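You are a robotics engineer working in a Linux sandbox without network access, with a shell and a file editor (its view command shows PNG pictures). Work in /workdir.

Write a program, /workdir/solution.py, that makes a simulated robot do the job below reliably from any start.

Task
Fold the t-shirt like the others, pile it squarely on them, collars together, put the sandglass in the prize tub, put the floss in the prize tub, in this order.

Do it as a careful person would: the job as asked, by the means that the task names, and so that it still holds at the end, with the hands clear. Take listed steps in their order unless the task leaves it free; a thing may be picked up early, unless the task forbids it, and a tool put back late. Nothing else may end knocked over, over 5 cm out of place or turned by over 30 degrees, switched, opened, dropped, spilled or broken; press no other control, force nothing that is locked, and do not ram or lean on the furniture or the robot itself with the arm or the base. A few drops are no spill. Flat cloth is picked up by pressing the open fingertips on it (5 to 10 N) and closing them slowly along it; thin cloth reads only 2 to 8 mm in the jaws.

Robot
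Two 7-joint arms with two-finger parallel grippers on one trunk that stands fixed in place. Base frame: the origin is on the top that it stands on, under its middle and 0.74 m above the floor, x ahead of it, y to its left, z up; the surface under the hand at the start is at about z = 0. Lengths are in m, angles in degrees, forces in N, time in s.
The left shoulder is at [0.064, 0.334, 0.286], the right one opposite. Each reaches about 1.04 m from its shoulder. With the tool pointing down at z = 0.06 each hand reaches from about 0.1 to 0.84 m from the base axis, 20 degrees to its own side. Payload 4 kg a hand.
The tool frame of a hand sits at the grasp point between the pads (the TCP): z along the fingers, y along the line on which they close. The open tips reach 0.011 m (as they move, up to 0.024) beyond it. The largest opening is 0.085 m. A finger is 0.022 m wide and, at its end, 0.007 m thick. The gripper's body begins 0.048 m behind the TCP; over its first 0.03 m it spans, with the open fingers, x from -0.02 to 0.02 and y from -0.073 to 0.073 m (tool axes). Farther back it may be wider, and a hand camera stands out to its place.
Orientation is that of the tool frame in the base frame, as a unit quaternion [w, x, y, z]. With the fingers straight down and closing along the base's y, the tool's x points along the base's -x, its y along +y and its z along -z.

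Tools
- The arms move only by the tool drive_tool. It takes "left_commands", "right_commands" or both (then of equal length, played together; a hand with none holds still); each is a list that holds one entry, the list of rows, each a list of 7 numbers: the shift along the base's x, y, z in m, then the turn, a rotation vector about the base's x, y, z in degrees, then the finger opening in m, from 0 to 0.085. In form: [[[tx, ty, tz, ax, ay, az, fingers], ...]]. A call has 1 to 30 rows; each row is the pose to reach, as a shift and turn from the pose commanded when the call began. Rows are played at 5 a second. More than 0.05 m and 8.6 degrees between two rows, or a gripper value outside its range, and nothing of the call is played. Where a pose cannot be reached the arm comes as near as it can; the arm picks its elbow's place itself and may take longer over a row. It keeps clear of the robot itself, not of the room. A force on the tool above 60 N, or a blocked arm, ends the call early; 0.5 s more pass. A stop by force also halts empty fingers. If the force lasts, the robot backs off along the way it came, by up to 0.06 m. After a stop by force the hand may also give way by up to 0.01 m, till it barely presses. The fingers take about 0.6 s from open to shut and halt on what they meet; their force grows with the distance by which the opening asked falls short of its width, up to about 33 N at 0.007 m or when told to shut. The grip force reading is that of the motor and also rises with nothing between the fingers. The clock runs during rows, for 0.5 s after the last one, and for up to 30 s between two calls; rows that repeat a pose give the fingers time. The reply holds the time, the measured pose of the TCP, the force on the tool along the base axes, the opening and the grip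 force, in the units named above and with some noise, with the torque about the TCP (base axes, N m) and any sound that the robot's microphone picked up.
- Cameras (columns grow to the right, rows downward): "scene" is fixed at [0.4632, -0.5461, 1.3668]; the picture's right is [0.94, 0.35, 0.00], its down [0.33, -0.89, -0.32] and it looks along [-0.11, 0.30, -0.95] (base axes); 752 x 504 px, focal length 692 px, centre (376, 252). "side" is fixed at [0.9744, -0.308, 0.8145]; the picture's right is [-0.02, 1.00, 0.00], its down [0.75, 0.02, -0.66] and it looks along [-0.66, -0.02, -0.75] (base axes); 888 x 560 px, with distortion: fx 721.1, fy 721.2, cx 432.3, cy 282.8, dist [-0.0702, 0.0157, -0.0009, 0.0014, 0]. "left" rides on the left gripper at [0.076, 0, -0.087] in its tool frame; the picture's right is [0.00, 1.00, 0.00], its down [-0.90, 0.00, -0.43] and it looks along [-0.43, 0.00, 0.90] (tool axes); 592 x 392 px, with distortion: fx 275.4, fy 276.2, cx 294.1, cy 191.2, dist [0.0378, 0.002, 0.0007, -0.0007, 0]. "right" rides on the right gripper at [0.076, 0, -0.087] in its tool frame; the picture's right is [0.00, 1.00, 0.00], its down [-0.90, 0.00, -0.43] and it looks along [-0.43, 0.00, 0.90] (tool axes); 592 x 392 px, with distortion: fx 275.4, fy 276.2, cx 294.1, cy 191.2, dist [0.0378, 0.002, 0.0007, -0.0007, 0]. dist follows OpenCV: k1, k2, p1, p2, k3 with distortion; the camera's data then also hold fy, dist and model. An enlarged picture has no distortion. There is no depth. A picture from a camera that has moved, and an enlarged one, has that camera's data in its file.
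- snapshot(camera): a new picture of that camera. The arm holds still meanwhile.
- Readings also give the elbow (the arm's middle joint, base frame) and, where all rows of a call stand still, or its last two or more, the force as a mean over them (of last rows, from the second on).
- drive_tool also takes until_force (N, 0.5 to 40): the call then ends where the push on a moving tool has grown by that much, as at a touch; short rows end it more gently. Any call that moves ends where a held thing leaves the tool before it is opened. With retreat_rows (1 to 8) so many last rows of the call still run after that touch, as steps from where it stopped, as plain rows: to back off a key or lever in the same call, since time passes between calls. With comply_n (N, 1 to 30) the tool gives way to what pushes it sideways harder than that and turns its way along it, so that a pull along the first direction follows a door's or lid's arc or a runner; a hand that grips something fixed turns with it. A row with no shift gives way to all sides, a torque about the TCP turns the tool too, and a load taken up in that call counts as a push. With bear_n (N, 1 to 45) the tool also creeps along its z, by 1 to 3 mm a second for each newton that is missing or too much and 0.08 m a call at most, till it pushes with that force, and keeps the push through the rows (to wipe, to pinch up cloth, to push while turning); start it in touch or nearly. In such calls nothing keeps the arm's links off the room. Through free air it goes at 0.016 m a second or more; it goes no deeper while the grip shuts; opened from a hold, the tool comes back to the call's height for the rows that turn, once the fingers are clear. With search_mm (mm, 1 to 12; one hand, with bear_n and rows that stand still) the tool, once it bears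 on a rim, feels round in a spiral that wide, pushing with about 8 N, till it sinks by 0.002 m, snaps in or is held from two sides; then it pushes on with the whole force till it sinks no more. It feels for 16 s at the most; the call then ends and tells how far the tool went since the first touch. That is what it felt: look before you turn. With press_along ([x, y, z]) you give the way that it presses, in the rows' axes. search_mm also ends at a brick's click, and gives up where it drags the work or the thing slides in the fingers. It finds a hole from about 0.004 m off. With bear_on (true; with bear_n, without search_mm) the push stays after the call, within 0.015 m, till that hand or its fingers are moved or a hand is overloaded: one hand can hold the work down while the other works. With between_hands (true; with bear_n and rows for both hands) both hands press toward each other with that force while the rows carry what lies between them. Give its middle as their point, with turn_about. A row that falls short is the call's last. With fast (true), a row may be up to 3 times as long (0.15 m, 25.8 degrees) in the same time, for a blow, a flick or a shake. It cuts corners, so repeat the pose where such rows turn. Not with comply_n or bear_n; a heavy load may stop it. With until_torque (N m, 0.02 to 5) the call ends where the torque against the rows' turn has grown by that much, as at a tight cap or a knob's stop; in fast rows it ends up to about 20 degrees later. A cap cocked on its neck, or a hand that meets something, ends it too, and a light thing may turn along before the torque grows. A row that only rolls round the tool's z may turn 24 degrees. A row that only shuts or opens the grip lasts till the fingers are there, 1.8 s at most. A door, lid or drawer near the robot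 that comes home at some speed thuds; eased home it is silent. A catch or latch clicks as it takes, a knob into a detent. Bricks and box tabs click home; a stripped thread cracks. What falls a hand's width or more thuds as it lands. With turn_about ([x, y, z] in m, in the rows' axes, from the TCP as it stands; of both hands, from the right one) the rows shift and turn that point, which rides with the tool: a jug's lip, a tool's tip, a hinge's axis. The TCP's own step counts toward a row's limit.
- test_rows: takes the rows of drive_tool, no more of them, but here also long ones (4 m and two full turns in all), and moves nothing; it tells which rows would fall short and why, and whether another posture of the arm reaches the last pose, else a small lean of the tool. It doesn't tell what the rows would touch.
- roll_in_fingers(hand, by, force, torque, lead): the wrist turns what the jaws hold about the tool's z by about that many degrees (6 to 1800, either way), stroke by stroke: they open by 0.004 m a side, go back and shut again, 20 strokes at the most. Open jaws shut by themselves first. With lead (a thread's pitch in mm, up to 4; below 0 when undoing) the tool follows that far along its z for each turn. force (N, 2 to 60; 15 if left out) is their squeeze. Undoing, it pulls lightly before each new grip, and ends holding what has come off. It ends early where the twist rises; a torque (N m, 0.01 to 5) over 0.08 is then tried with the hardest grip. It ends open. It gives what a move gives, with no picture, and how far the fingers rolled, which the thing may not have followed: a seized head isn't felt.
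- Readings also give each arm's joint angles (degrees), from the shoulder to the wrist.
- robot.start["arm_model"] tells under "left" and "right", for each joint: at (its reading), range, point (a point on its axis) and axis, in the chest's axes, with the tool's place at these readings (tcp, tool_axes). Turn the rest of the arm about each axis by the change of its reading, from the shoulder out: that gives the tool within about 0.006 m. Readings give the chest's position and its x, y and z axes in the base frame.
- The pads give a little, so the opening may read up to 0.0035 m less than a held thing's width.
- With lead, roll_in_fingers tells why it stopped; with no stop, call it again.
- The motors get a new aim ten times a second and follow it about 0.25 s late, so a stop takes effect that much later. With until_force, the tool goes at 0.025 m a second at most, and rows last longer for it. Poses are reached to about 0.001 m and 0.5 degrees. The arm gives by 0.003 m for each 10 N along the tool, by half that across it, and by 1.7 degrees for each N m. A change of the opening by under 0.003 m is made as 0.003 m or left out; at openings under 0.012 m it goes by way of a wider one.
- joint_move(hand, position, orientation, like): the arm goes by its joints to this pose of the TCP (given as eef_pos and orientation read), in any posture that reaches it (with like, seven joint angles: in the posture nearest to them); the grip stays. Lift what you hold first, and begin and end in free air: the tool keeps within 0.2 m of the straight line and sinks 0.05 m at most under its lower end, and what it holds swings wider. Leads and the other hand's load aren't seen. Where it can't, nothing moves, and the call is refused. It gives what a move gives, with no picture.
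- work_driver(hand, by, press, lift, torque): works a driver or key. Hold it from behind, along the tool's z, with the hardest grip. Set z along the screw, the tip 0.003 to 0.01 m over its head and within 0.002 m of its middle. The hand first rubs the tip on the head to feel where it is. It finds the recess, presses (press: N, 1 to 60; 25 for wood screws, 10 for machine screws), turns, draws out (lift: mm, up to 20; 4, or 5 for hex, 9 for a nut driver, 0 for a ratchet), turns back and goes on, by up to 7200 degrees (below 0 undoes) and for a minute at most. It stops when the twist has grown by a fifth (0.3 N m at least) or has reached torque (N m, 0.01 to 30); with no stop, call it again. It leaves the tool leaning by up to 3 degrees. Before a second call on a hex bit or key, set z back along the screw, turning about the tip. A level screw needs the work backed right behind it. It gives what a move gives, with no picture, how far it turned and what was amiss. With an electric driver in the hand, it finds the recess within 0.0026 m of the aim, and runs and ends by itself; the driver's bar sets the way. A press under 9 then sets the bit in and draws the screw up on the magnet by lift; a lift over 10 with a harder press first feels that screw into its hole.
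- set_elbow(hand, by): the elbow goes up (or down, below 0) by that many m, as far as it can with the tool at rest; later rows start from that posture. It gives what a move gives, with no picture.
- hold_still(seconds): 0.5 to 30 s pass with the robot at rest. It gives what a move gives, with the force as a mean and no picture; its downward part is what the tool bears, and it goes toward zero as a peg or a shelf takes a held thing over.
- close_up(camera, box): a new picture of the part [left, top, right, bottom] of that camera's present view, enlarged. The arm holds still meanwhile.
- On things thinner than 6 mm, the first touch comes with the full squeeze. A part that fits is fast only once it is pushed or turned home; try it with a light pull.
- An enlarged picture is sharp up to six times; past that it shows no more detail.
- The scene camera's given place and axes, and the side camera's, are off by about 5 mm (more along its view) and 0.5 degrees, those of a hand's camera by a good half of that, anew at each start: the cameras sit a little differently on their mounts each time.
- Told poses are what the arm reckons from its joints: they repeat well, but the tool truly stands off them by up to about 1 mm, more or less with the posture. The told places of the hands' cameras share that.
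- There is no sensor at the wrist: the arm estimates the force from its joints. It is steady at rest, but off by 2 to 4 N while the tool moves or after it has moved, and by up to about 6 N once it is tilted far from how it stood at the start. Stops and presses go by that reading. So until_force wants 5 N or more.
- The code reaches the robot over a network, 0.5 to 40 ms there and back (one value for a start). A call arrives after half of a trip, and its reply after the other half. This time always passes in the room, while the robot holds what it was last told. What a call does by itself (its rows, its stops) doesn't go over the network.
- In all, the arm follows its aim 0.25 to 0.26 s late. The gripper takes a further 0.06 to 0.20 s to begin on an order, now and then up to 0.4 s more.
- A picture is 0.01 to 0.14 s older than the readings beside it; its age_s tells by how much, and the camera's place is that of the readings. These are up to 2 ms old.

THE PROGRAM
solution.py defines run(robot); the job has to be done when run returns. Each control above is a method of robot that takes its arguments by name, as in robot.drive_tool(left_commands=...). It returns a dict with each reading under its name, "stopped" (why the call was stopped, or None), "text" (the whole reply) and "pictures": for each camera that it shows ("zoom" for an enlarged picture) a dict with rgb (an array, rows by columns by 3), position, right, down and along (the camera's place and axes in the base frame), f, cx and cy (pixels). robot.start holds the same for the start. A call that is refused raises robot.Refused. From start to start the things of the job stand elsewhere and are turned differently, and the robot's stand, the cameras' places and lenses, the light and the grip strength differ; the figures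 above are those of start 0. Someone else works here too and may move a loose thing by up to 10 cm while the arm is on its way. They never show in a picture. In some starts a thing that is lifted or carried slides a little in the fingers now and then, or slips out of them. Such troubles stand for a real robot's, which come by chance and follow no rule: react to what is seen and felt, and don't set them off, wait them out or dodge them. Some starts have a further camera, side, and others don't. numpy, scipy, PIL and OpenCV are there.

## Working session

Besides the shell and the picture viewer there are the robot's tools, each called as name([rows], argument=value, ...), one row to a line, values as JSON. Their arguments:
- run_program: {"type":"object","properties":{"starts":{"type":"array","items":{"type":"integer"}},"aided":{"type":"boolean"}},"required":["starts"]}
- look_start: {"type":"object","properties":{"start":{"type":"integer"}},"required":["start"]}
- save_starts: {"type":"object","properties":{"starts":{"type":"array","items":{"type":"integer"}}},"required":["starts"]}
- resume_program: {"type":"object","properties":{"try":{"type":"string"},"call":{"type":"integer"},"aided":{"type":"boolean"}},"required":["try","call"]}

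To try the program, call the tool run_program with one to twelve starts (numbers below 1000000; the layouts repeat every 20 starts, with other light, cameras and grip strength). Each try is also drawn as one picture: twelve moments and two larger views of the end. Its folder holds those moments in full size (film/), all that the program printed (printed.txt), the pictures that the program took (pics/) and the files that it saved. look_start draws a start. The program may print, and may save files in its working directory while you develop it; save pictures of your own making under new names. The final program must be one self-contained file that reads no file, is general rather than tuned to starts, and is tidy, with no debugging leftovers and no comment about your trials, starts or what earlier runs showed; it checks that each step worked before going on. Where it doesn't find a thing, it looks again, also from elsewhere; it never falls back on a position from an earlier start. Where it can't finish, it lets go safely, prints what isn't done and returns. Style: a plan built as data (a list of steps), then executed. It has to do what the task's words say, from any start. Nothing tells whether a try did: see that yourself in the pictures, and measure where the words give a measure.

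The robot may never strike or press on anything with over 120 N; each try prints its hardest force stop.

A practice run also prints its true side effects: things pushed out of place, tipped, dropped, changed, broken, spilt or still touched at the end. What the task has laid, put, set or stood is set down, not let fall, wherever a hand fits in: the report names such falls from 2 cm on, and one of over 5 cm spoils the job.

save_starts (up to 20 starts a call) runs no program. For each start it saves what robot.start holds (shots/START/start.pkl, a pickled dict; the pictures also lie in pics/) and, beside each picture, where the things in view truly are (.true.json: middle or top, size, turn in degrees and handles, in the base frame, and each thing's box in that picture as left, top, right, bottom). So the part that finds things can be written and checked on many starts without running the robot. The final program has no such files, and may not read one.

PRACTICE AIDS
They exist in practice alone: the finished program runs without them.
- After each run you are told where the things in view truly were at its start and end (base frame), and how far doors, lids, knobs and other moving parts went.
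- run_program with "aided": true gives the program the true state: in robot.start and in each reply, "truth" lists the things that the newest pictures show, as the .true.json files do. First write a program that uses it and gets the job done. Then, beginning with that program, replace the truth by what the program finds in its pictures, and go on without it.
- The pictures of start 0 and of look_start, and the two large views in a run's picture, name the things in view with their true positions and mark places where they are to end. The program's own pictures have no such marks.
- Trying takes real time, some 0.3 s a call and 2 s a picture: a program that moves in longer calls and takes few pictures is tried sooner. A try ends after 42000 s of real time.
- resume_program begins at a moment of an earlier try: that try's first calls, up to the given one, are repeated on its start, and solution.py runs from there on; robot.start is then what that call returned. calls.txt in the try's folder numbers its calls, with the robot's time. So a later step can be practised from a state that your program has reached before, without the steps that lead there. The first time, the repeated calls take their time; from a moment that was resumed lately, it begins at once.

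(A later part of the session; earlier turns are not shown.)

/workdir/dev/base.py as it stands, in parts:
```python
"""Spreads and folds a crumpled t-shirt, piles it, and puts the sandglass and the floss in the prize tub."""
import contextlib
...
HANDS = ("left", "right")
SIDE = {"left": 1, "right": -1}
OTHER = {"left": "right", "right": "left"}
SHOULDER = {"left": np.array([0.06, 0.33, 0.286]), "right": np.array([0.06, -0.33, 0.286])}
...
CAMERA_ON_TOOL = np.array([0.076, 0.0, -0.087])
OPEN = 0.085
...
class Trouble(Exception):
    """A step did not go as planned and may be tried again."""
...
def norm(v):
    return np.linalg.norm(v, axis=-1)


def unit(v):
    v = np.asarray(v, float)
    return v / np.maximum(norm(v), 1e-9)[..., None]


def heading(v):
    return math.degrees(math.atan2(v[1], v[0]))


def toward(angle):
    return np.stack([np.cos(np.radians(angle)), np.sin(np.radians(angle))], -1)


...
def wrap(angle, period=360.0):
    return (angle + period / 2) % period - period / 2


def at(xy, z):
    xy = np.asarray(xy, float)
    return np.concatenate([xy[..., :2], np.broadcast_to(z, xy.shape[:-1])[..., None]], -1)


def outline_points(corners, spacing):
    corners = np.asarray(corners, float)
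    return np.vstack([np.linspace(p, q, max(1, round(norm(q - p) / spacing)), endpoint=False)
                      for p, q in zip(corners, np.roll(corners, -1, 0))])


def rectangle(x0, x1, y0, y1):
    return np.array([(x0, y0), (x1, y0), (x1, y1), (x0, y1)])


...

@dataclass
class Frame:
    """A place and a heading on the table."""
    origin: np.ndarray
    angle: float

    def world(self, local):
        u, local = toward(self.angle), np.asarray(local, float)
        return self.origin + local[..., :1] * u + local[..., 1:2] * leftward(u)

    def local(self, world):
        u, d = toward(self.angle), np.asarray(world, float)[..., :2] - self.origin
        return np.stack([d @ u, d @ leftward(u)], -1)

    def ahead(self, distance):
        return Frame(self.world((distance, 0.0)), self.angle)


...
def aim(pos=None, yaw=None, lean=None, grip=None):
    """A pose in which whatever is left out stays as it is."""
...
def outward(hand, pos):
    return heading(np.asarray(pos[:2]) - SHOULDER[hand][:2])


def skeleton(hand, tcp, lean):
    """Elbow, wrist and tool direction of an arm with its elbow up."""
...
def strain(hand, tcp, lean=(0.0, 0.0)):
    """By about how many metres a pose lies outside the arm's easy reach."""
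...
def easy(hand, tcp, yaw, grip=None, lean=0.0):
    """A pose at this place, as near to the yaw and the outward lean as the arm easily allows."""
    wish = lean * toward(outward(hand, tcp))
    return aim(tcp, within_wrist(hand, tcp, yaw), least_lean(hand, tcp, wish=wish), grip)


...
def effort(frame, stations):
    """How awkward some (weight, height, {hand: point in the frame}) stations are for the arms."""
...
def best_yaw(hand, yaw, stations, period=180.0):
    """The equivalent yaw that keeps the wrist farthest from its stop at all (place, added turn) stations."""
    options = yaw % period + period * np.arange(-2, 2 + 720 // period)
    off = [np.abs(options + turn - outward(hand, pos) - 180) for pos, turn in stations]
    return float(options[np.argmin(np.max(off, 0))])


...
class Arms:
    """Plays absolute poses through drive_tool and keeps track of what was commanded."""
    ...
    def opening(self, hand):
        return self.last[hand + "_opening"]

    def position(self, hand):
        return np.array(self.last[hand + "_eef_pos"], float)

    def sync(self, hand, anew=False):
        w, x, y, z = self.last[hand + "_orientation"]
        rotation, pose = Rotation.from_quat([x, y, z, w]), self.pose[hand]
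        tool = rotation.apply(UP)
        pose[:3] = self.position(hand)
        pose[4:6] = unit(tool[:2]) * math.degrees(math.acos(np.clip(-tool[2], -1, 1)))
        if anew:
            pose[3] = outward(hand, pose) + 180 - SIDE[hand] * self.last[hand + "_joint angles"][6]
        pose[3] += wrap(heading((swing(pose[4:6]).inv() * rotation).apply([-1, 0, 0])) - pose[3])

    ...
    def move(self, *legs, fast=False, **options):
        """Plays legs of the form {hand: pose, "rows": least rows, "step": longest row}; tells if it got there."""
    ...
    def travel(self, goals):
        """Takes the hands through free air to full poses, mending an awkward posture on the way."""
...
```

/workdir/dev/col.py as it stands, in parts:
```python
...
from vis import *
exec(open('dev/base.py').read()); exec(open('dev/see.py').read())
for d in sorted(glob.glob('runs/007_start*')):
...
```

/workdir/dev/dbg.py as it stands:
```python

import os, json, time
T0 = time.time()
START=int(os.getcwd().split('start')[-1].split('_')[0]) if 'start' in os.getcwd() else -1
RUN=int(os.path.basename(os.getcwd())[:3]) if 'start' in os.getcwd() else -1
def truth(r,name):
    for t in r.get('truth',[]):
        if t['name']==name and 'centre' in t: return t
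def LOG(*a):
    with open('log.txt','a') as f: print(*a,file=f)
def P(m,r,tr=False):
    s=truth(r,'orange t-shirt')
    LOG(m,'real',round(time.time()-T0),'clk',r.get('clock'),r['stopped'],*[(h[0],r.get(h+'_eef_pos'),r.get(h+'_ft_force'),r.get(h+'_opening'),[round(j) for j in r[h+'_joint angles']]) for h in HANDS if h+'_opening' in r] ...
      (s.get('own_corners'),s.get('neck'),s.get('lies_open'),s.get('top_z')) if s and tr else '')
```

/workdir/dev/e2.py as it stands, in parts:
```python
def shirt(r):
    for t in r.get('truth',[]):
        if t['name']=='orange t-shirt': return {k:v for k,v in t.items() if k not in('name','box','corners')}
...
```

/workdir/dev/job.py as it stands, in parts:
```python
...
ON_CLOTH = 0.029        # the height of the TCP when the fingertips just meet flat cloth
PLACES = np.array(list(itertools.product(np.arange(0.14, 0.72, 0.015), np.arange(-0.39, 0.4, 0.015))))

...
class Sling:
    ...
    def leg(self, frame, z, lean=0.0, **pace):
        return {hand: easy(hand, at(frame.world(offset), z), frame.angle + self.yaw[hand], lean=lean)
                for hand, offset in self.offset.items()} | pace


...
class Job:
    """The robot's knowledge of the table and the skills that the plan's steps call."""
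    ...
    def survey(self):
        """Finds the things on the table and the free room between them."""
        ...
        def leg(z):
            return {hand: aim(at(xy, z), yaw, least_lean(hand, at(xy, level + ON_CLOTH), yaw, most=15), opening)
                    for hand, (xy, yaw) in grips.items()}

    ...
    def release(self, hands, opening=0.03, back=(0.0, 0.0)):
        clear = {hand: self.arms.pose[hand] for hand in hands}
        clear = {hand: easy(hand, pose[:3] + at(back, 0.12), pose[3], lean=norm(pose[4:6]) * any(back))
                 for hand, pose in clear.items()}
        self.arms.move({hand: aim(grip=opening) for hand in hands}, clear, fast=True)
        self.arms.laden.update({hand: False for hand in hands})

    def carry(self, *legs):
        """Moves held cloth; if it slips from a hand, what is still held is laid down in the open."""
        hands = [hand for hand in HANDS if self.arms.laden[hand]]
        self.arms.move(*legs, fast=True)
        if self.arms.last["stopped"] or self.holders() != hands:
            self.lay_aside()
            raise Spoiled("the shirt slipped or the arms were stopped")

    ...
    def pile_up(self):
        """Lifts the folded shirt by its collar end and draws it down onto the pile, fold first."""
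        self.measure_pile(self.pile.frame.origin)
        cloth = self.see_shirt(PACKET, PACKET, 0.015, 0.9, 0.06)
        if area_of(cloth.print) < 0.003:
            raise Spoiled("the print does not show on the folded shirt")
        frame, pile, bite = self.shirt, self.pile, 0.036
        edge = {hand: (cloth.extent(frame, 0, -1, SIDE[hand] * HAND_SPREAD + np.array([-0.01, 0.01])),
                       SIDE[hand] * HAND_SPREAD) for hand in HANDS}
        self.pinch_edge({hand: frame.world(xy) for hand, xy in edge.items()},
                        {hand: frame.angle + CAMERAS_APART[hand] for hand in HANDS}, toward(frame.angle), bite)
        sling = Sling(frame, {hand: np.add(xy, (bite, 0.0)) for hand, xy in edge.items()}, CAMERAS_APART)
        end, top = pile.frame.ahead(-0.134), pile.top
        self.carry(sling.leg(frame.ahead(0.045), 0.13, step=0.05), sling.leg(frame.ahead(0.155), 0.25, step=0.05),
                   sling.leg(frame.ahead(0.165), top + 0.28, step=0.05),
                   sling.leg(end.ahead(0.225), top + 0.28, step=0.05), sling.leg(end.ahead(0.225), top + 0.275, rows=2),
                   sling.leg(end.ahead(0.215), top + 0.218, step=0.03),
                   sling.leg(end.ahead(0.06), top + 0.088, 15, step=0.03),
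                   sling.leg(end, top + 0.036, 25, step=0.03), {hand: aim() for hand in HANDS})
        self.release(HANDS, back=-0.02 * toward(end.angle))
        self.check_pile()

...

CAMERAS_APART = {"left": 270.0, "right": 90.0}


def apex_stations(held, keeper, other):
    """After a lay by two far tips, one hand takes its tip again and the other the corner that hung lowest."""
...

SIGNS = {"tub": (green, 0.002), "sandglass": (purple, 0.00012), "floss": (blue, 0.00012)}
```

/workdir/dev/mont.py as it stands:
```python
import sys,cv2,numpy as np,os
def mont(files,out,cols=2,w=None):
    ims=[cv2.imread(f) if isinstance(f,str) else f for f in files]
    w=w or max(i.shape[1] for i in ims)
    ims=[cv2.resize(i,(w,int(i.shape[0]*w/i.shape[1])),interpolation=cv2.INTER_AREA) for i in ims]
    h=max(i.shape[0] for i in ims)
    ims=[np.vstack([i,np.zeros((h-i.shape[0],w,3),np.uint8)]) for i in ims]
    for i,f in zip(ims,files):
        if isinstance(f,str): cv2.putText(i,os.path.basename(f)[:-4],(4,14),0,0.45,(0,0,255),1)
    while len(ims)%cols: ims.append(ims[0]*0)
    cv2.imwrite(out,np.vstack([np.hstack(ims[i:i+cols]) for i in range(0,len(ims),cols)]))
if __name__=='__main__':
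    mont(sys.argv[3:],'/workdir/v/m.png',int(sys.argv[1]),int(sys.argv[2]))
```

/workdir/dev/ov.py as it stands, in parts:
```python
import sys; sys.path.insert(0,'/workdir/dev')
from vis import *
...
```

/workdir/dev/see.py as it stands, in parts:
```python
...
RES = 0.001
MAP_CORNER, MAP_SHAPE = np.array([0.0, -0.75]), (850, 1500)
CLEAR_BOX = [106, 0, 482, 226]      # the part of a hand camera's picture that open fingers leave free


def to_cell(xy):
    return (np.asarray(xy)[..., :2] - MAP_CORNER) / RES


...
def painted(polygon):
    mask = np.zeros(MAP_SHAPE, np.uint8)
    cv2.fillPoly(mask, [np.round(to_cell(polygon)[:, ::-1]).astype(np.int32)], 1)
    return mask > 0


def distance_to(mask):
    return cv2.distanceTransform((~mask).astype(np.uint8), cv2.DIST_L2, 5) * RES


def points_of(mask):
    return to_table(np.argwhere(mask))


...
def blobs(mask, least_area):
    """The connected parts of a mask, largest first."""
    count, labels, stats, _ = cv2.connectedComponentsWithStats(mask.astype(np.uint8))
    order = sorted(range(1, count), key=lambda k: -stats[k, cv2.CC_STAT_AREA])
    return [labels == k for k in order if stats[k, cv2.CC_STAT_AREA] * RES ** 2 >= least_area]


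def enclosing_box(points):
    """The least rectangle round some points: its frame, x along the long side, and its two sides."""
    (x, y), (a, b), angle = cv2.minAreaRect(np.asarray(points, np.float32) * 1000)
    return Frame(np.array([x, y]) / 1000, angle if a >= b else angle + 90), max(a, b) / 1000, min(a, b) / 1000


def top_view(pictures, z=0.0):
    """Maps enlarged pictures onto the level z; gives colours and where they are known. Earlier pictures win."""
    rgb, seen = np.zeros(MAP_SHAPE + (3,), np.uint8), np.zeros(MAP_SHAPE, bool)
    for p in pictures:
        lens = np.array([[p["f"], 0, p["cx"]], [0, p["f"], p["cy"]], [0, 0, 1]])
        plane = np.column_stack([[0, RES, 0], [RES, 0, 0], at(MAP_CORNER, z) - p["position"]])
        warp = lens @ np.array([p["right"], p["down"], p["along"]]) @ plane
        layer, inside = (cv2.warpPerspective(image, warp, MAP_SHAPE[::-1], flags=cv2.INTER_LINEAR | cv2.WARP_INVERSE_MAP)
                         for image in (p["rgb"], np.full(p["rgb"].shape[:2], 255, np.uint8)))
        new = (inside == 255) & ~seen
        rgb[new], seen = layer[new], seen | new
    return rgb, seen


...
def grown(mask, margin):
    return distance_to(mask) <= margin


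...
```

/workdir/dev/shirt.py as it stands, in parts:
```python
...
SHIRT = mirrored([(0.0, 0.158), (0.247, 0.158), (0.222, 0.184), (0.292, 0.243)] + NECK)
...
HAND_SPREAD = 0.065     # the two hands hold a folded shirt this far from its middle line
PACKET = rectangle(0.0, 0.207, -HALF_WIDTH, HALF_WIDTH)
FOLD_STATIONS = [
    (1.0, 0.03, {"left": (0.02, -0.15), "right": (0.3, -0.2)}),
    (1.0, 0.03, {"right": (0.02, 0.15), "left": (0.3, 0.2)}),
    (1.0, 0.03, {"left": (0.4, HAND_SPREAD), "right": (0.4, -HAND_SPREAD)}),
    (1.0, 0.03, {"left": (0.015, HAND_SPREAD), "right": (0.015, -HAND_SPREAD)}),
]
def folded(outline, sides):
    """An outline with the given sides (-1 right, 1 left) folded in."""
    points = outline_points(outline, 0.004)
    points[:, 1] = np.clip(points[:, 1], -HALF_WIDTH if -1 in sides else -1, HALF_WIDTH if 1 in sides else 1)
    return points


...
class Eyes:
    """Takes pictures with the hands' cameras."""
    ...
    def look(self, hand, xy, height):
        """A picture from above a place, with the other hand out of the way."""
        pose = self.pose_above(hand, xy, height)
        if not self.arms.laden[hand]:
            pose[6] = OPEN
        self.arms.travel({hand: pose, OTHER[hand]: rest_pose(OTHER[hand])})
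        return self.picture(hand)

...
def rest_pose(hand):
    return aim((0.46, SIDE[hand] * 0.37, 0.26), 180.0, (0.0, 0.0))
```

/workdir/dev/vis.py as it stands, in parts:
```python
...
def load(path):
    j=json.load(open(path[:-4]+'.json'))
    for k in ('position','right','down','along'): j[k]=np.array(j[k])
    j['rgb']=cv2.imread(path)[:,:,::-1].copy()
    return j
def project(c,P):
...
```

```bash
cd /workdir; python3 - <<'E'
s=open('dev/job.py').read()
i=s.index("        sling = Sling(frame, {hand: np.add(xy, (bite"); j=s.index("        self.release(HANDS, back=")
s=s[:i]+'''        start, end, top = frame.ahead(bite), pile.frame.ahead(-0.098), pile.top
        sling = Sling(start, {hand: (0.0, SIDE[hand] * HAND_SPREAD) for hand in HANDS}, CAMERAS_APART)
        self.carry(sling.leg(start.ahead(0.045), 0.13, step=0.05), sling.leg(start.ahead(0.155), 0.25, step=0.05),
                   sling.leg(start.ahead(0.165), top + 0.28, step=0.05),
                   sling.leg(end.ahead(0.225), top + 0.28, step=0.05), sling.leg(end.ahead(0.225), top + 0.275, rows=2),
                   sling.leg(end.ahead(0.215), top + 0.218, step=0.03),
                   sling.leg(end.ahead(0.06), top + 0.088, 15, step=0.03),
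                   sling.leg(end, top + 0.036, 25, step=0.03), {hand: aim() for hand in HANDS})
'''+s[j:]
s=s.replace('''

CAMERAS_APART = {"left": 270.0, "right": 90.0}
''','''
#PRIZES
''').replace('''PLACES = np''','''CAMERAS_APART = {"left": 270.0, "right": 90.0}      # yaws that let the hands work side by side
SIGNS = {"tub": (green, 0.002), "sandglass": (purple, 0.00012), "floss": (blue, 0.00012)}    # colour, least area
PLACES = np''').replace('''

SIGNS = {"tub": (green, 0.002), "sandglass": (purple, 0.00012), "floss": (blue, 0.00012)}
''','\n')
s=s.replace('''@dataclass
class Sling:''','''@dataclass
class Prize:
    """A small thing: how high it stands, and where it goes in the tub, from the tub's middle."""
    height: float
    spot: tuple
    neighbour: str


PRIZES = {"sandglass": Prize(0.07, (0.026, 0.017), "floss"), "floss": Prize(0.042, (0.02, 0.008), "sandglass")}
FLOOR, RIM = 0.006, 0.037       # the heights of the tub's and the tray's floors, and of the tub's rim


@dataclass
class Sling:''')
s=s.replace('''
#PRIZES
''','''
    # ---- the prizes

    def sign_of(self, name, picture, z, near):
        """The points of a thing's colour in a picture, taken at the height z, or None."""
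        rgb, seen = top_view([picture], z)
        colour, least = SIGNS[name]
        found = blobs(colour(rgb) & seen & (distance_to(painted(near + rectangle(0, RES, 0, RES))) < 0.2), least / 2)
        if not found:
            return None
        close = grown(found[0], 0.055)
        return np.vstack([points_of(blob) for blob in found if (blob & close).any()])

    def find(self, name, z, hand="right"):
        """Brings the camera straight over a thing; gives its box, with the picture."""
        for attempt in range(6):
            picture = self.eyes.look(hand, self.places[name], z + 0.26)
            points = self.sign_of(name, picture, z, self.places[name])
            if points is None:
                self.survey()
                continue
            frame, length, width = enclosing_box(points)
            off, self.places[name] = norm(frame.origin - self.places[name]), frame.origin
            if off < 0.015:
                return frame, length, width, picture
        raise Trouble(f"the {name} cannot be found")

    def still_at(self, name, hand, z, frame, length, width):
        """Whether a thing, seen from where the hand is now, still lies in its box."""
        points = self.sign_of(name, self.eyes.picture(hand, NEAR_BOX), z, frame.origin)
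        if points is None:
            return False
        inside = (np.abs(frame.local(points)) < (length / 2 + 0.008, width / 2 + 0.008)).all(1)
        return inside.mean() > (0.9 if name == "tub" else 0.4)

    def touch_down(self, hand, z, step):
        """Lowers a hand to a height or until it meets something; tells if it met something."""
        self.arms.move({hand: aim(at(self.arms.pose[hand], z)), "step": step}, until_force=6)
        return bool(self.arms.last["stopped"])

    def grasp(self, name, hand):
        """Takes a prize across its narrow side; gives its height and the height of the TCP over its foot."""
        prize = PRIZES[name]
        frame, length, width, picture = self.find(name, FLOOR + prize.height, hand)
        slim = length > 1.45 * width
        standing = slim == (name == "floss")
        height = prize.height if standing else 0.022
        if not standing:
            frame, length, width = enclosing_box(self.sign_of(name, picture, height, frame.origin))
        neighbour = self.sign_of(prize.neighbour, picture, RIM, frame.origin)
        way = frame.angle if slim or not standing or neighbour is None else heading(neighbour.mean(0) - frame.origin)
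        level = FLOOR + max(height - 0.01, 0.024)
        hover = easy(hand, at(frame.origin, FLOOR + height + 0.06), best_yaw(hand, way, [(frame.origin, 0)]), OPEN)
        if not self.arms.travel({hand: hover}):
            raise Trouble(f"the hand does not get to the {name}")
        if not self.still_at(name, hand, FLOOR + height, frame, length, width):
            raise Trouble(f"the {name} has moved")
        self.arms.move({hand: aim(at(frame.origin, FLOOR + height + 0.035), grip=min(width + 0.026, OPEN))})
        if self.touch_down(hand, level, 0.005) and self.arms.position(hand)[2] > level + 0.008:
            self.release([hand], OPEN)
            raise Trouble(f"the fingers met something on their way to the {name}")
        shut = max(width - 0.012, 0.0)
        self.arms.move({hand: aim(grip=shut), "rows": 2})
        self.arms.laden[hand] = True
        if self.arms.opening(hand) < shut + 0.003:
            self.release([hand], width + 0.026)
            raise Trouble(f"the fingers missed the {name}")
        return self.arms.position(hand)[2] - FLOOR

    def check_held(self, name, hand):
        if self.arms.last["stopped"] or self.arms.opening(hand) < self.arms.pose[hand][6] + 0.003:
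            if self.arms.opening(hand) < self.arms.pose[hand][6] + 0.003:
                self.release([hand], 0.05)
                raise Trouble(f"the {name} slipped from the fingers")

    def in_tub(self, name, tub, picture):
        points = self.sign_of(name, picture, RIM, tub.origin)
        return points is not None and (np.abs(tub.local(points.mean(0))) < (0.052, 0.048)).all()

    def spot_in_tub(self, name, tub, picture):
        """The prize's spot in that quarter of the tub which is farthest from the other prize."""
        prize = PRIZES[name]
        spots = tub.world(np.array(list(itertools.product((1, -1), repeat=2))) * prize.spot)
        if not self.in_tub(prize.neighbour, tub, picture):
            return spots[np.argmin(spots[:, 0])]
        other = self.sign_of(prize.neighbour, picture, RIM, tub.origin)
        return spots[np.argmax(norm(spots[:, None] - other).min(1))]

    def put_in_tub(self, name):
        """Sets a prize down in the tub and makes sure that it is there."""
        hand = "right"
        tub, length, width, picture = self.find("tub", RIM, hand)
        if self.in_tub(name, tub, picture):
            return
        spot = tub.local(self.spot_in_tub(name, tub, picture))
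        hang = self.grasp(name, hand)
        high = RIM + PRIZES["sandglass"].height + hang
        self.arms.move({hand: aim(at(self.arms.pose[hand], high))})
        for _ in range(3):
            self.check_held(name, hand)
            xy = tub.world(spot)
            self.arms.move({hand: easy(hand, at(xy, high), best_yaw(hand, tub.angle, [(xy, 0)]))})
            self.check_held(name, hand)
            if self.still_at("tub", hand, RIM, tub, length, width):
                break
            moved, length, width, _ = self.find("tub", RIM, hand)
            tub = Frame(moved.origin, tub.angle + wrap(moved.angle - tub.angle, 180))
        self.arms.move({hand: aim(at(self.arms.pose[hand], RIM + hang + 0.015))})
        self.check_held(name, hand)
        self.touch_down(hand, FLOOR + hang - 0.005, 0.003)
        self.release([hand], self.arms.opening(hand) + 0.012)
        self.places[name] = tub.world(spot)
        tub, _, _, picture = self.find("tub", RIM, hand)
        if not self.in_tub(name, tub, picture):
            raise Trouble(f"the {name} is not in the tub")

    def stand_clear(self):
        """Lets go of whatever is held, low over the table, and takes the hands away."""
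        for hand in HANDS:
            if self.arms.laden[hand]:
                self.touch_down(hand, 0.035, 0.005)
                self.release([hand], 0.05)
        self.arms.travel({hand: rest_pose(hand) for hand in HANDS})

''')
open('dev/job.py','w').write(s)
s=open('dev/see.py').read()
s=s.replace('''CLEAR_BOX = [106, 0, 482, 226]      # the part of a hand camera's picture that open fingers leave free
''','''CLEAR_BOX = [106, 0, 482, 226]      # the part of a hand camera's picture that open fingers leave free
NEAR_BOX = [106, 40, 482, 340]      # the part that shows what lies under the fingers
''')
open('dev/see.py','w').write(s)
E
cat > dev/plan.py <<'E'

# ---------------------------------------------------------------- the plan

@dataclass
class Step:
    what: str
    skill: object
    arguments: tuple = ()
    tries: int = 4


PLAN = [
    Step("spread the t-shirt face down", Job.spread, tries=8),
    Step("fold in its right side", Job.fold_side, (-1, ())),
    Step("fold in its left side", Job.fold_side, (1, (-1,))),
    Step("fold it in half", Job.fold_half),
    Step("lay it on the pile", Job.pile_up),
    Step("put the sandglass in the prize tub", Job.put_in_tub, ("sandglass",), tries=6),
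    Step("put the floss in the prize tub", Job.put_in_tub, ("floss",), tries=6),
]


def run(robot):
    """Works through the plan; a step that fails is tried again, and a spoiled shirt starts the plan anew."""
    job, index, failures = Job(robot), 0, [0] * len(PLAN)
    while index < len(PLAN):
        step = PLAN[index]
        try:
            step.skill(job, *step.arguments)
            index += 1
        except (Trouble, robot.Refused) as trouble:
            print(f"{step.what}: {trouble}")
            failures[index] += 1
            job.stand_clear()
            if failures[index] >= step.tries:
                print("Not done:", "; ".join(rest.what for rest in PLAN[index:]))
                return
            if isinstance(trouble, Spoiled):
                index = 0
    job.stand_clear()
E
cat > dev/trace.py <<'E'

def _wrap(cls,name,pre=False):
    f=getattr(cls,name)
    def g(self,*a,**k):
        arms=getattr(self,'arms',self)
        short=lambda v: np.round(v,3).tolist() if isinstance(v,np.ndarray) and v.size<9 else ({x:short(y) for x,y in v.items()} if isinstance(v,dict) else ([short(x) for x in v] if isinstance(v,(list,tuple)) else (round(float(v),3) if isinstance(v,float) else ((short(v.origin),short(float(v.angle))) if isinstance(v,Frame) else ((short(v.frame),short(v.cover),short(v.stray)) if isinstance(v,Match) else (v if isinstance(v,(str,int,bool)) or v is None else type(v).__name__))))))
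        if pre: LOG('>>',name,short(a))
        r=f(self,*a,**k)
        if isinstance(arms,Arms): P('  <'+name+' '+str(short(r))[:150],arms.last)
        else: LOG('  <'+name,short(r))
        return r
    setattr(cls,name,g)
for n in 'survey measure_pile lay_by_tip lay_by_corners lay_by_hem lay pinch fold_side fold_half fold_over pile_up check_pile lay_aside put_in_tub grasp find stand_clear'.split(): _wrap(Job,n,True)
for n in 'carry release touch_down still_at'.split(): _wrap(Job,n)
for n in 'repose'.split(): _wrap(Arms,n,True)
_wrap(Cloth,'match')
_re=Arms.raise_elbow
def _raise(self,hand):
    a=self.last; _re(self,hand)
    if self.last is not a: LOG('  elbow',hand,a[hand+'_joint angles'],a['clock'],'->',self.last[hand+'_joint angles'],self.last['clock'])
Arms.raise_elbow=_raise
_mv=Arms.move
def _move(self,*a,**k):
    r=_mv(self,*a,**k)
    if not r: LOG('  SHORT',self.last.get('text','')[:300].replace('\n',' '))
    return r
Arms.move=_move
_mp=Job.measure_pile
def _m(self,xy):
    _mp(self,xy); LOG('  pile',self.pile)
Job.measure_pile=_m
_pic=Eyes.picture
_N=[0]
def _p(self,hand,box=CLEAR_BOX):
    r=_pic(self,hand,box); _N[0]+=1; LOG('  pic',_N[0],hand,np.round(r['position'],3)); return r
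Eyes.picture=_p
_print=print
def print(*a): LOG('!!',*a); _print(*a)
E
cat > dev/mock.py <<'E'
import sys,os,json,pickle,glob,time
sys.path.insert(0,'/workdir'); sys.path.insert(0,'/workdir/dev')
os.makedirs('/tmp/900_start0',exist_ok=True); os.chdir('/tmp/900_start0')
import numpy as np,cv2
from scipy.spatial.transform import Rotation as R
import solution as S
from solution import *
from mont import mont
class Mock:
    class Refused(Exception): pass
    def __init__(s,n):
        s.T={t['name']:t for t in json.load(open(f'/workdir/runs/007_start{n}/truth1.json')) if 'centre' in t}
        s.edge={20:.679,21:.724,22:.726,23:.678,25:.632,27:.673,30:.731,32:.633,33:.747,34:.731,37:.73,39:.73}[n]
        s.p={'left':np.array([0.456,-0.058,0.37]),'right':np.array([0.43,-0.6,0.28])}; s.r={h:R.from_quat([0,1,0,0]) for h in HANDS}; s.o={h:0.085 for h in HANDS}
        s.c=np.array(s.T['orange t-shirt']['centre'][:2])+0.1*toward(np.arange(0,360,30))*np.array([1.3]+[1]*11)[:,None]; s.tooth=None; s.clock=0; s.worst=[]; s.obj=False
        s.start=s.read()
    def read(s):
        d={'stopped':None,'clock':round(s.clock,1),'text':''}
        for h in HANDS:
            x,y,z,w=s.r[h].as_quat(); t=s.r[h].apply([0,0,1]); lean=unit(t[:2])*np.degrees(np.arccos(np.clip(-t[2],-1,1)))
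            d.update({h+'_eef_pos':np.round(s.p[h],4).tolist(),h+'_orientation':[w,x,y,z],h+'_opening':max(s.o[h],0.004) if not s.obj or s.o[h]>0.02 else s.o[h]+0.008,h+'_joint angles':[0,20,0,80,0,80,SIDE[h]*outward(h,s.p[h])],h+'_elbow':skeleton(h,s.p[h],lean)[0].tolist()})
        return d
    def drive_tool(s,left_commands=None,right_commands=None,fast=False,**k):
        for h,c in (('left',left_commands),('right',right_commands)):
            if c is None: continue
            rows=np.array(c[0]); assert len(rows)<=30 and np.isfinite(rows).all(), rows
            prev=np.zeros(7)
            for row in rows:
                assert norm(row[:3]-prev[:3])<=(0.15 if fast else 0.05),row
                assert np.degrees((R.from_rotvec(row[3:6],degrees=True)*R.from_rotvec(prev[3:6],degrees=True).inv()).magnitude())<=(25.8 if fast else 8.6)
                assert 0<=row[6]<=0.085; prev=row
                t=(R.from_rotvec(row[3:6],degrees=True)*s.r[h]).apply([0,0,1]); lean=unit(t[:2])*np.degrees(np.arccos(np.clip(-t[2],-1,1)))
                s.worst.append((round(float(strain(h,s.p[h]+row[:3],lean)),3),h,np.round(s.p[h]+row[:3],2).tolist(),round(float(norm(lean))),s.stage))
            s.p[h]=s.p[h]+rows[-1,:3]; s.r[h]=R.from_rotvec(rows[-1,3:6],degrees=True)*s.r[h]; s.o[h]=rows[-1,6]; n=len(rows)
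        s.clock+=0.2*n+0.5
        return s.read()
    stage=''
    def layers(s):
        def box(t,k=1): return Frame(np.array(t['centre'][:2]),t['yaw']).world(rectangle(-t['size'][0]/2,t['size'][0]/2,-t['size'][1]/2,t['size'][1]/2)*k)
        T=s.T; p=T['folded orange t-shirt']; F=Frame(np.array(p['centre'][:2]),p['yaw']-90)
        L=[(rectangle(0,s.edge,-0.7,0.7),0,(130,150,160)),(box(p),0.052,(180,115,55)),(F.world(rectangle(0,0.09,-0.04,0.04)),0.052,(230,230,230)),(box(T['prize tub']),0.037,(80,150,95)),
           (np.array(T['sandglass']['centre'][:2])+0.0135*toward(np.arange(0,360,20)),0.076,(135,103,180)),(box(T['floss']),0.048,(65,120,190))]
        if s.c is not None: L.append((s.c,0.005,(180,115,55)))
        if s.tooth is not None: L.append((s.tooth,0.005,(230,230,230)))
        return L
    def close_up(s,camera,box):
        r=s.r[camera]; k=592/(box[2]-box[0])
        c=dict(position=s.p[camera]+r.apply(CAMERA_ON_TOOL),right=r.apply([0,1,0]),down=r.apply([-.903,0,-.429]),along=r.apply([-.429,0,.903]),f=275.4*k,cx=(294-box[0])*k,cy=(191-box[1])*k)
        im=np.full((int((box[3]-box[1])*k),592,3),(150,148,135),np.uint8)
        from vis import project
        for poly,z,col in s.layers():
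            uv=project(c,at(outline_points(poly,0.02) if z==0 else poly,z)); uv=uv[np.isfinite(uv).all(1)]
            if len(uv)>2: cv2.fillPoly(im,[np.clip(uv*16,-1e6,1e6).astype(np.int32)],col,cv2.LINE_AA,4)
        c['rgb']=im; return {'pictures':{'zoom':c}}
def go(n,face):
    m=Mock(n); shots=[]
    def draw(tag,job,pts=()):
        im=np.full(MAP_SHAPE+(3,),90,np.uint8)
        for poly,z,col in m.layers(): cv2.fillPoly(im,[to_cell(poly)[:,::-1].astype(np.int32)],col[::-1])
        for h in HANDS:
            cv2.circle(im,tuple(to_cell(SHOULDER[h])[::-1].astype(int).tolist()),46,(255,255,255),-1)
        for h,p in dict(pts).items(): cv2.putText(im,h[0].upper(),tuple(to_cell(p)[::-1].astype(int).tolist()),0,2,(0,0,255),4)
        cv2.putText(im,f'{n} {tag}',(200,60),0,2,(0,0,0),4); shots.append(im[:800,150:1400])
    lay=Job.lay; fo=Job.fold_over; cnt=[0]; pit=Job.touch_down; pu=Job.check_pile; gr=Job.grasp
    def lay2(self,cloth,grips,start,target,depth):
        m.stage='lay%d'%cnt[0]; r=lay(self,cloth,grips,start,target,depth); m.tooth=None
        if cnt[0]==0: m.c=target.world([(-0.015,0),(0.3,0.08),(0.44,0.07),(0.47,0),(0.3,-0.08)])
        elif cnt[0]==1: m.c=target.world([(0,-0.24),(0.24,0.02),(0,0.24)])
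        elif cnt[0]==2:
            far=min(r,key=lambda h:norm(r[h]-target.origin)*0+(h!=keep[0])); a=r[far]; b=r[OTHER[far]]
            sg=np.sign(target.local(b)[1]); F=Frame(b,target.angle-sg*(90-16)); F=Frame(F.world((-0.012,sg*0.148)),F.angle); m.c=F.world(SHIRT); m.tooth=F.world(rectangle(0.24,0.33,-.04,.04)) if face else None
        else: F=target.ahead(-0.012); m.c=F.world(SHIRT); m.F=F
        if cnt[0]==0: keep.append(list(r)[0])
        cnt[0]+=1; draw('lay',self,r); return r
    keep=[]
    def fo2(self,*a):
        m.stage='fold'; fo(self,*a); done.append(1); m.c=m.F.world([folded(SHIRT,(-1,)),folded(SHIRT,(-1,1)),PACKET][len(done)-1])
        if len(done)==3: m.tooth=m.F.world(rectangle(0.09,0.18,-.04,.04)); m.stage='pile'
    done=[]
    def pu2(self): m.c=m.tooth=None; pu(self); m.obj=True; m.stage='prize'
    def gr2(self,name,hand): m.name=name; return gr(self,name,hand)
    def td(self,hand,z,step):
        if self.arms.laden[hand]: m.T[m.name]['centre'][:2]=m.p[hand][:2]
        return pit(self,hand,z,step)
    Job.lay,Job.fold_over,Job.check_pile,Job.touch_down,Job.grasp=lay2,fo2,pu2,td,gr2
    t=time.time()
    try: S.run(m)
    finally: Job.lay,Job.fold_over,Job.check_pile,Job.touch_down,Job.grasp=lay,fo,pu,pit,gr
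    w={}
    for x in sorted(m.worst): w[x[-1]]=x[:-1]
    print(n,'clock',round(m.clock),'cpu',round(time.time()-t),'lays',cnt[0],{k:v for k,v in w.items() if v[0]>0.02},'lean',max(x[3] for x in m.worst),'effort',round(float(effort(m.F,FOLD_STATIONS)),3))
    return (shots+[shots[0]*0]*5)[:5]
if __name__=='__main__':
    open('log.txt','w'); ims=[]
    for k,n in enumerate(map(int,sys.argv[1:])): ims+=go(n,k%2)
    mont(ims,'/workdir/v/m.png',5,340)
E
cat > dev/full.sh <<'E'
#!/bin/bash
cd /workdir; cat dev/base.py dev/see.py dev/shirt.py dev/job.py dev/plan.py "$@" > solution.py; python3 -c "import solution"
E
chmod +x dev/full.sh; dev/full.sh dev/dbg.py dev/trace.py; python3 dev/mock.py 20 21 25 32 37 39 2>&1 | tail -30
```

```text
Traceback (most recent call last):
  File "/workdir/dev/mock.py", line 95, in <module>
    for k,n in enumerate(map(int,sys.argv[1:])): ims+=go(n,k%2)
                                                      ~~^^^^^^^
  File "/workdir/dev/mock.py", line 87, in go
    try: S.run(m)
         ~~~~~^^^
  File "/workdir/solution.py", line 1152, in run
    step.skill(job, *step.arguments)
    ~~~~~~~~~~^^^^^^^^^^^^^^^^^^^^^^
  File "/workdir/solution.py", line 873, in spread
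    self.survey()
    ~~~~~~~~~~~^^
  File "/workdir/solution.py", line 1184, in g
    if pre: LOG('>>',name,short(a))
            ~~~^^^^^^^^^^^^^^^^^^^^
  File "/workdir/solution.py", line 1173, in LOG
    with open('log.txt','a') as f: print(*a,file=f)
                                   ~~~~~^^^^^^^^^^^
TypeError: print() got an unexpected keyword argument 'file'
```

```bash
cd /workdir; sed -i "s/with open('log.txt','a') as f: print(\*a,file=f)/with open('log.txt','a') as f: f.write(' '.join(map(str,a))+'\\\\n')/" dev/dbg.py; cat > dev/full.sh <<'E'
#!/bin/bash
cd /workdir; cat dev/base.py dev/see.py dev/shirt.py dev/job.py dev/dbg.py dev/trace.py dev/plan.py "$@" > solution.py; python3 -c "import solution"
E
dev/full.sh; wc -l dev/{base,see,shirt,job,plan}.py; python3 dev/mock.py 20 21 25 32 37 39 2>&1 | tail -30
```

```text
  296 dev/base.py
  129 dev/see.py
  160 dev/shirt.py
  538 dev/job.py
   40 dev/plan.py
 1163 total
spread the t-shirt face down: the shirt is not where it was left
spread the t-shirt face down: the shirt is not where it was left
spread the t-shirt face down: the shirt is not where it was left
Not done: spread the t-shirt face down; fold in its right side; fold in its left side; fold it in half; lay it on the pile; put the sandglass in the prize tub; put the floss in the prize tub
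20 clock 145 cpu 7 lays 4 {'fold': (0.083, 'right', [0.27, -0.16, 0.41], 8), 'lay1': (0.046, 'right', [0.32, -0.21, 0.28], 4), 'pile': (0.053, 'right', [0.32, -0.16, 0.42], 7), 'lay3': (0.056, 'right', [0.22, -0.1, 0.53], 12), 'lay2': (0.088, 'right', [0.12, -0.29, 0.48], 62), '': (0.044, 'left', [0.38, 0.3, 0.42], 5)} lean 62 effort 0.004
21 clock 157 cpu 6 lays 4 {'lay3': (0.05, 'left', [0.22, 0.09, 0.53], 12), 'pile': (0.073, 'left', [0.33, 0.2, 0.47], 12), 'fold': (0.076, 'left', [0.26, 0.14, 0.46], 10), 'lay2': (0.059, 'left', [0.26, 0.29, 0.48], 28), 'lay0': (0.034, 'left', [0.15, 0.03, 0.55], 1), 'lay1': (0.037, 'left', [0.34, 0.2, 0.3], 5), '': (0.103, 'right', [0.27, -0.34, 0.52], 5)} lean 63 effort 0.001
lay it on the pile: the shirt does not lie squarely on the pile
spread the t-shirt face down: the shirt is not where it was left
spread the t-shirt face down: the shirt is not where it was left
spread the t-shirt face down: the shirt is not where it was left
spread the t-shirt face down: the shirt is not where it was left
spread the t-shirt face down: the shirt is not where it was left
spread the t-shirt face down: the shirt is not where it was left
spread the t-shirt face down: the shirt is not where it was left
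spread the t-shirt face down: the shirt is not where it was left
Not done: spread the t-shirt face down; fold in its right side; fold in its left side; fold it in half; lay it on the pile; put the sandglass in the prize tub; put the floss in the prize tub
25 clock 142 cpu 7 lays 4 {'lay2': (0.039, 'left', [0.22, 0.07, 0.53], 12), 'lay3': (0.07, 'left', [0.27, 0.14, 0.41], 8), 'pile': (0.063, 'left', [0.32, 0.22, 0.52], 8), 'lay1': (0.027, 'left', [0.31, 0.16, 0.27], 3), 'fold': (0.025, 'left', [0.35, 0.13, 0.41], 8), '': (0.032, 'left', [0.38, 0.32, 0.48], 5)} lean 45 effort 0.0
lay it on the pile: the shirt does not lie squarely on the pile
spread the t-shirt face down: the shirt is not where it was left
spread the t-shirt face down: the shirt is not where it was left
spread the t-shirt face down: the shirt is not where it was left
spread the t-shirt face down: the shirt is not where it was left
spread the t-shirt face down: the shirt is not where it was left
spread the t-shirt face down: the shirt is not where it was left
spread the t-shirt face down: the shirt is not where it was left
spread the t-shirt face down: the shirt is not where it was left
Not done: spread the t-shirt face down; fold in its right side; fold in its left side; fold it in half; lay it on the pile; put the sandglass in the prize tub; put the floss in the prize tub
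32 clock 146 cpu 7 lays 4 {'fold': (0.08, 'right', [0.28, -0.17, 0.41], 8), 'lay1': (0.041, 'right', [0.32, -0.2, 0.28], 4), 'pile': (0.073, 'left', [0.34, 0.32, 0.41], 5), 'lay3': (0.059, 'right', [0.22, -0.11, 0.53], 12), 'lay2': (0.087, 'right', [0.12, -0.27, 0.48], 59), '': (0.076, 'left', [0.33, 0.33, 0.41], 5), 'lay0': (0.04, 'right', [0.29, -0.14, 0.52], 5)} lean 59 effort 0.0
37 clock 157 cpu 7 lays 4 {'lay3': (0.059, 'left', [0.22, 0.11, 0.53], 12), 'pile': (0.088, 'left', [0.31, 0.22, 0.48], 12), 'fold': (0.086, 'left', [0.28, 0.18, 0.41], 8), 'lay2': (0.066, 'left', [0.24, 0.3, 0.48], 34), 'lay0': (0.032, 'left', [0.17, 0.03, 0.55], 1), 'lay1': (0.052, 'right', [0.32, -0.16, 0.42], 7), '': (0.103, 'right', [0.27, -0.34, 0.52], 5)} lean 70 effort 0.0
39 clock 156 cpu 7 lays 4 {'lay3': (0.05, 'left', [0.22, 0.09, 0.53], 12), 'pile': (0.055, 'left', [0.34, 0.18, 0.47], 12), 'lay2': (0.073, 'left', [0.21, 0.25, 0.48], 33), 'fold': (0.076, 'left', [0.26, 0.14, 0.46], 10), 'lay1': (0.08, 'right', [0.31, -0.31, 0.37], 3), '': (0.103, 'right', [0.27, -0.34, 0.52], 5)} lean 60 effort 0.001
```

View /workdir/v/m.png

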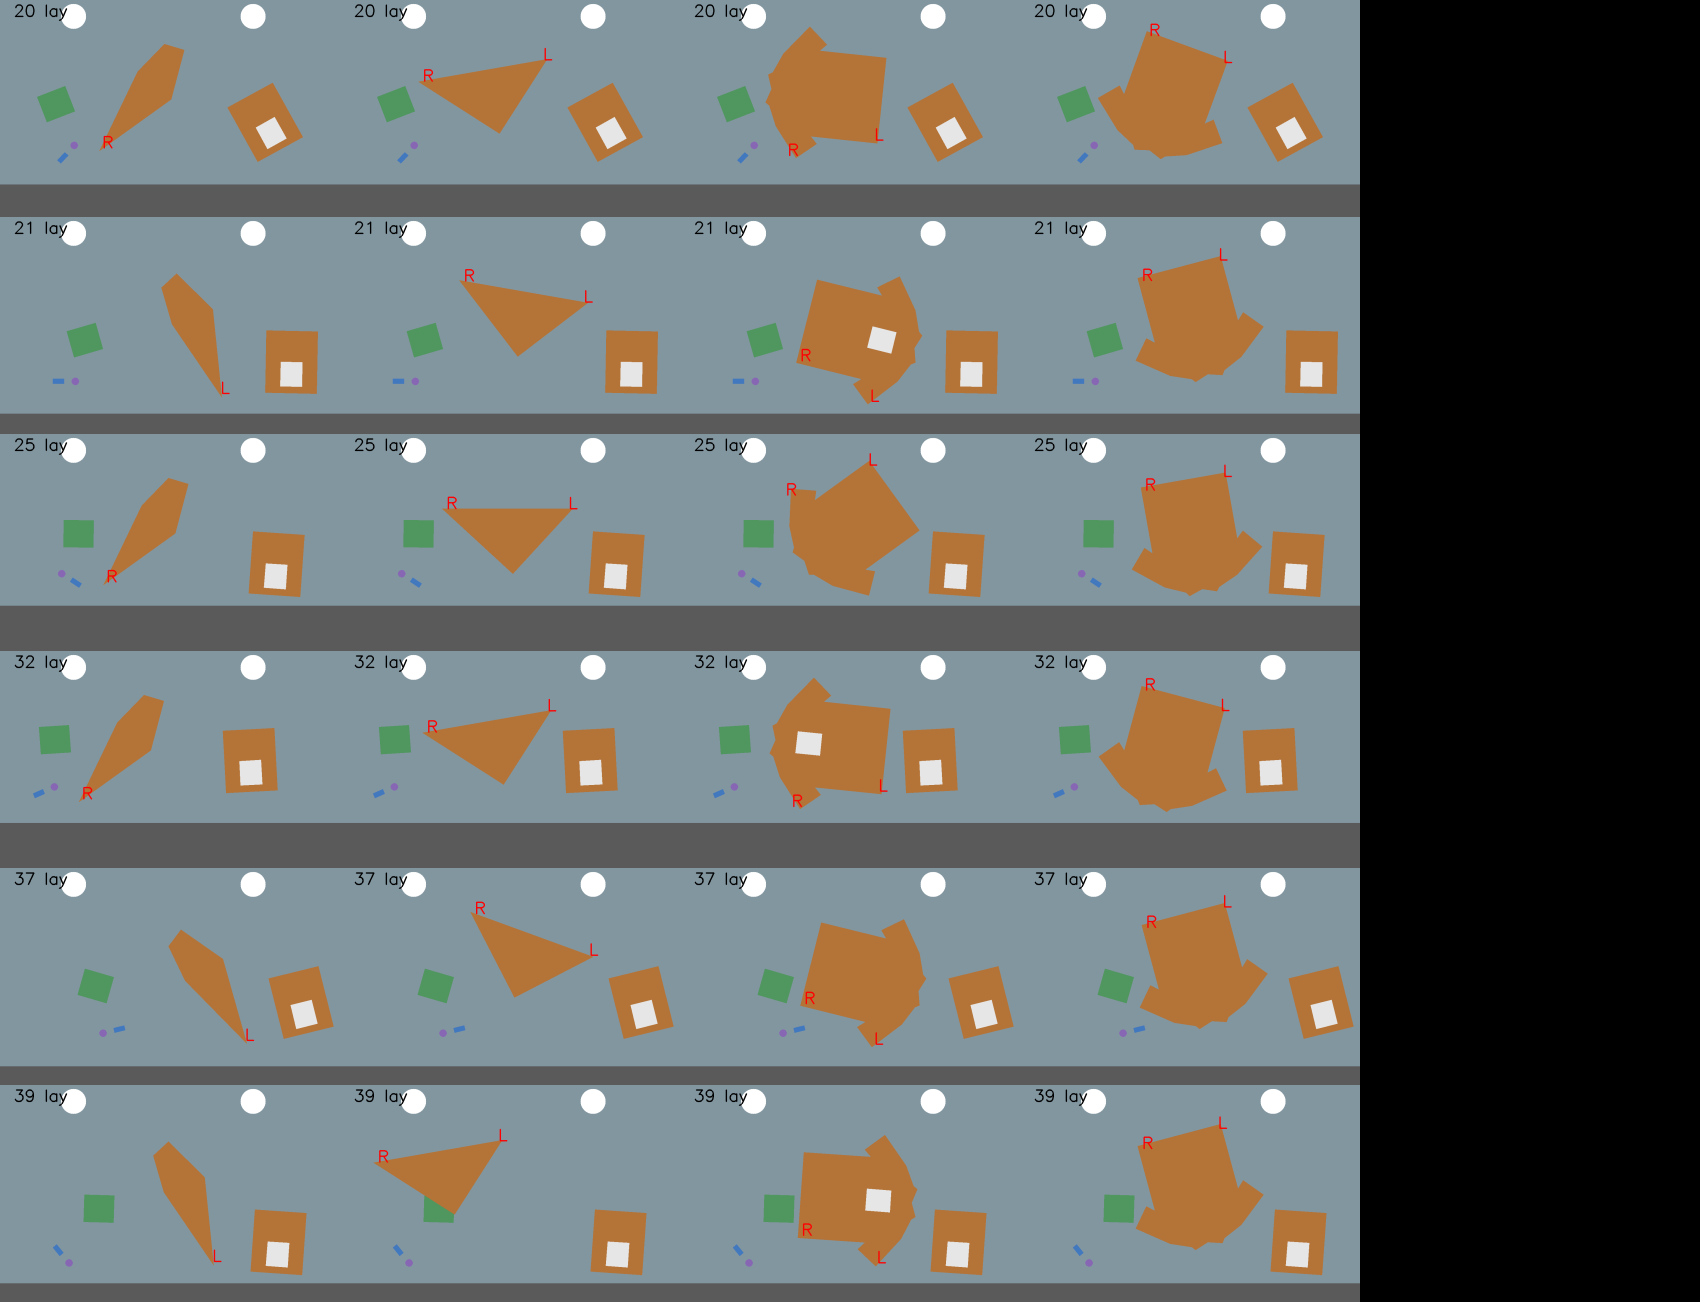

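```bash
cd /workdir; grep -n "pile Pile" /tmp/900_start0/log.txt | cut -c1-200 | head -14
```

```text
9:  pile Pile(frame=Frame(origin=array([0.45103708, 0.37517242]), angle=np.float64(29.05459976196289)), length=0.2306846923828125, width=0.19062452697753907, top=np.float64(0.05206611367755531))
92:  pile Pile(frame=Frame(origin=array([0.45098688, 0.37509711]), angle=np.float64(29.026479721069336)), length=0.23127235412597658, width=0.19054669189453124, top=np.float64(0.05206611367755531))
181:  pile Pile(frame=Frame(origin=array([0.53487256, 0.47203357]), angle=np.float64(-0.9934844970703125)), length=0.23049766540527344, width=0.19017279052734376, top=np.float64(0.05216623396409595))
265:  pile Pile(frame=Frame(origin=array([0.53501758, 0.47207571]), angle=np.float64(-0.9710235595703125)), length=0.23007424926757813, width=0.1901881561279297, top=np.float64(0.05216623396409595))
328:  pile Pile(frame=Frame(origin=array([0.48006488, 0.41706152]), angle=np.float64(-3.9909515380859375)), length=0.22994813537597655, width=0.19011859130859374, top=np.float64(0.052132708666946304))
410:  pile Pile(frame=Frame(origin=array([0.47969711, 0.41711798]), angle=np.float64(-3.9725112915039062)), length=0.2303381652832031, width=0.19046473693847657, top=np.float64(0.052132708666946304))
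496:  pile Pile(frame=Frame(origin=array([0.40401074, 0.32007333]), angle=np.float64(3.0127899646759033)), length=0.23039445495605468, width=0.1905376434326172, top=np.float64(0.051931212560064846))
580:  pile Pile(frame=Frame(origin=array([0.40394232, 0.32010223]), angle=np.float64(3.0127851963043213)), length=0.2308658142089844, width=0.19053759765625, top=np.float64(0.051931212560064846))
669:  pile Pile(frame=Frame(origin=array([0.4961051 , 0.50699817]), angle=np.float64(14.036229133605957)), length=0.23008677673339845, width=0.1900087127685547, top=np.float64(0.05204364371142914))
754:  pile Pile(frame=Frame(origin=array([0.49561987, 0.50702924]), angle=np.float64(14.03624439239502)), length=0.2300867919921875, width=0.19000872802734375, top=np.float64(0.05204364371142914))
821:  pile Pile(frame=Frame(origin=array([0.57997955, 0.42405066]), angle=np.float64(-4.0041656494140625)), length=0.23075819396972655, width=0.19018557739257813, top=np.float64(0.05218208579079527))
905:  pile Pile(frame=Frame(origin=array([0.58024567, 0.42401816]), angle=np.float64(-4.014190673828125)), length=0.22971646118164063, width=0.19014739990234375, top=np.float64(0.05218208579079527))
```

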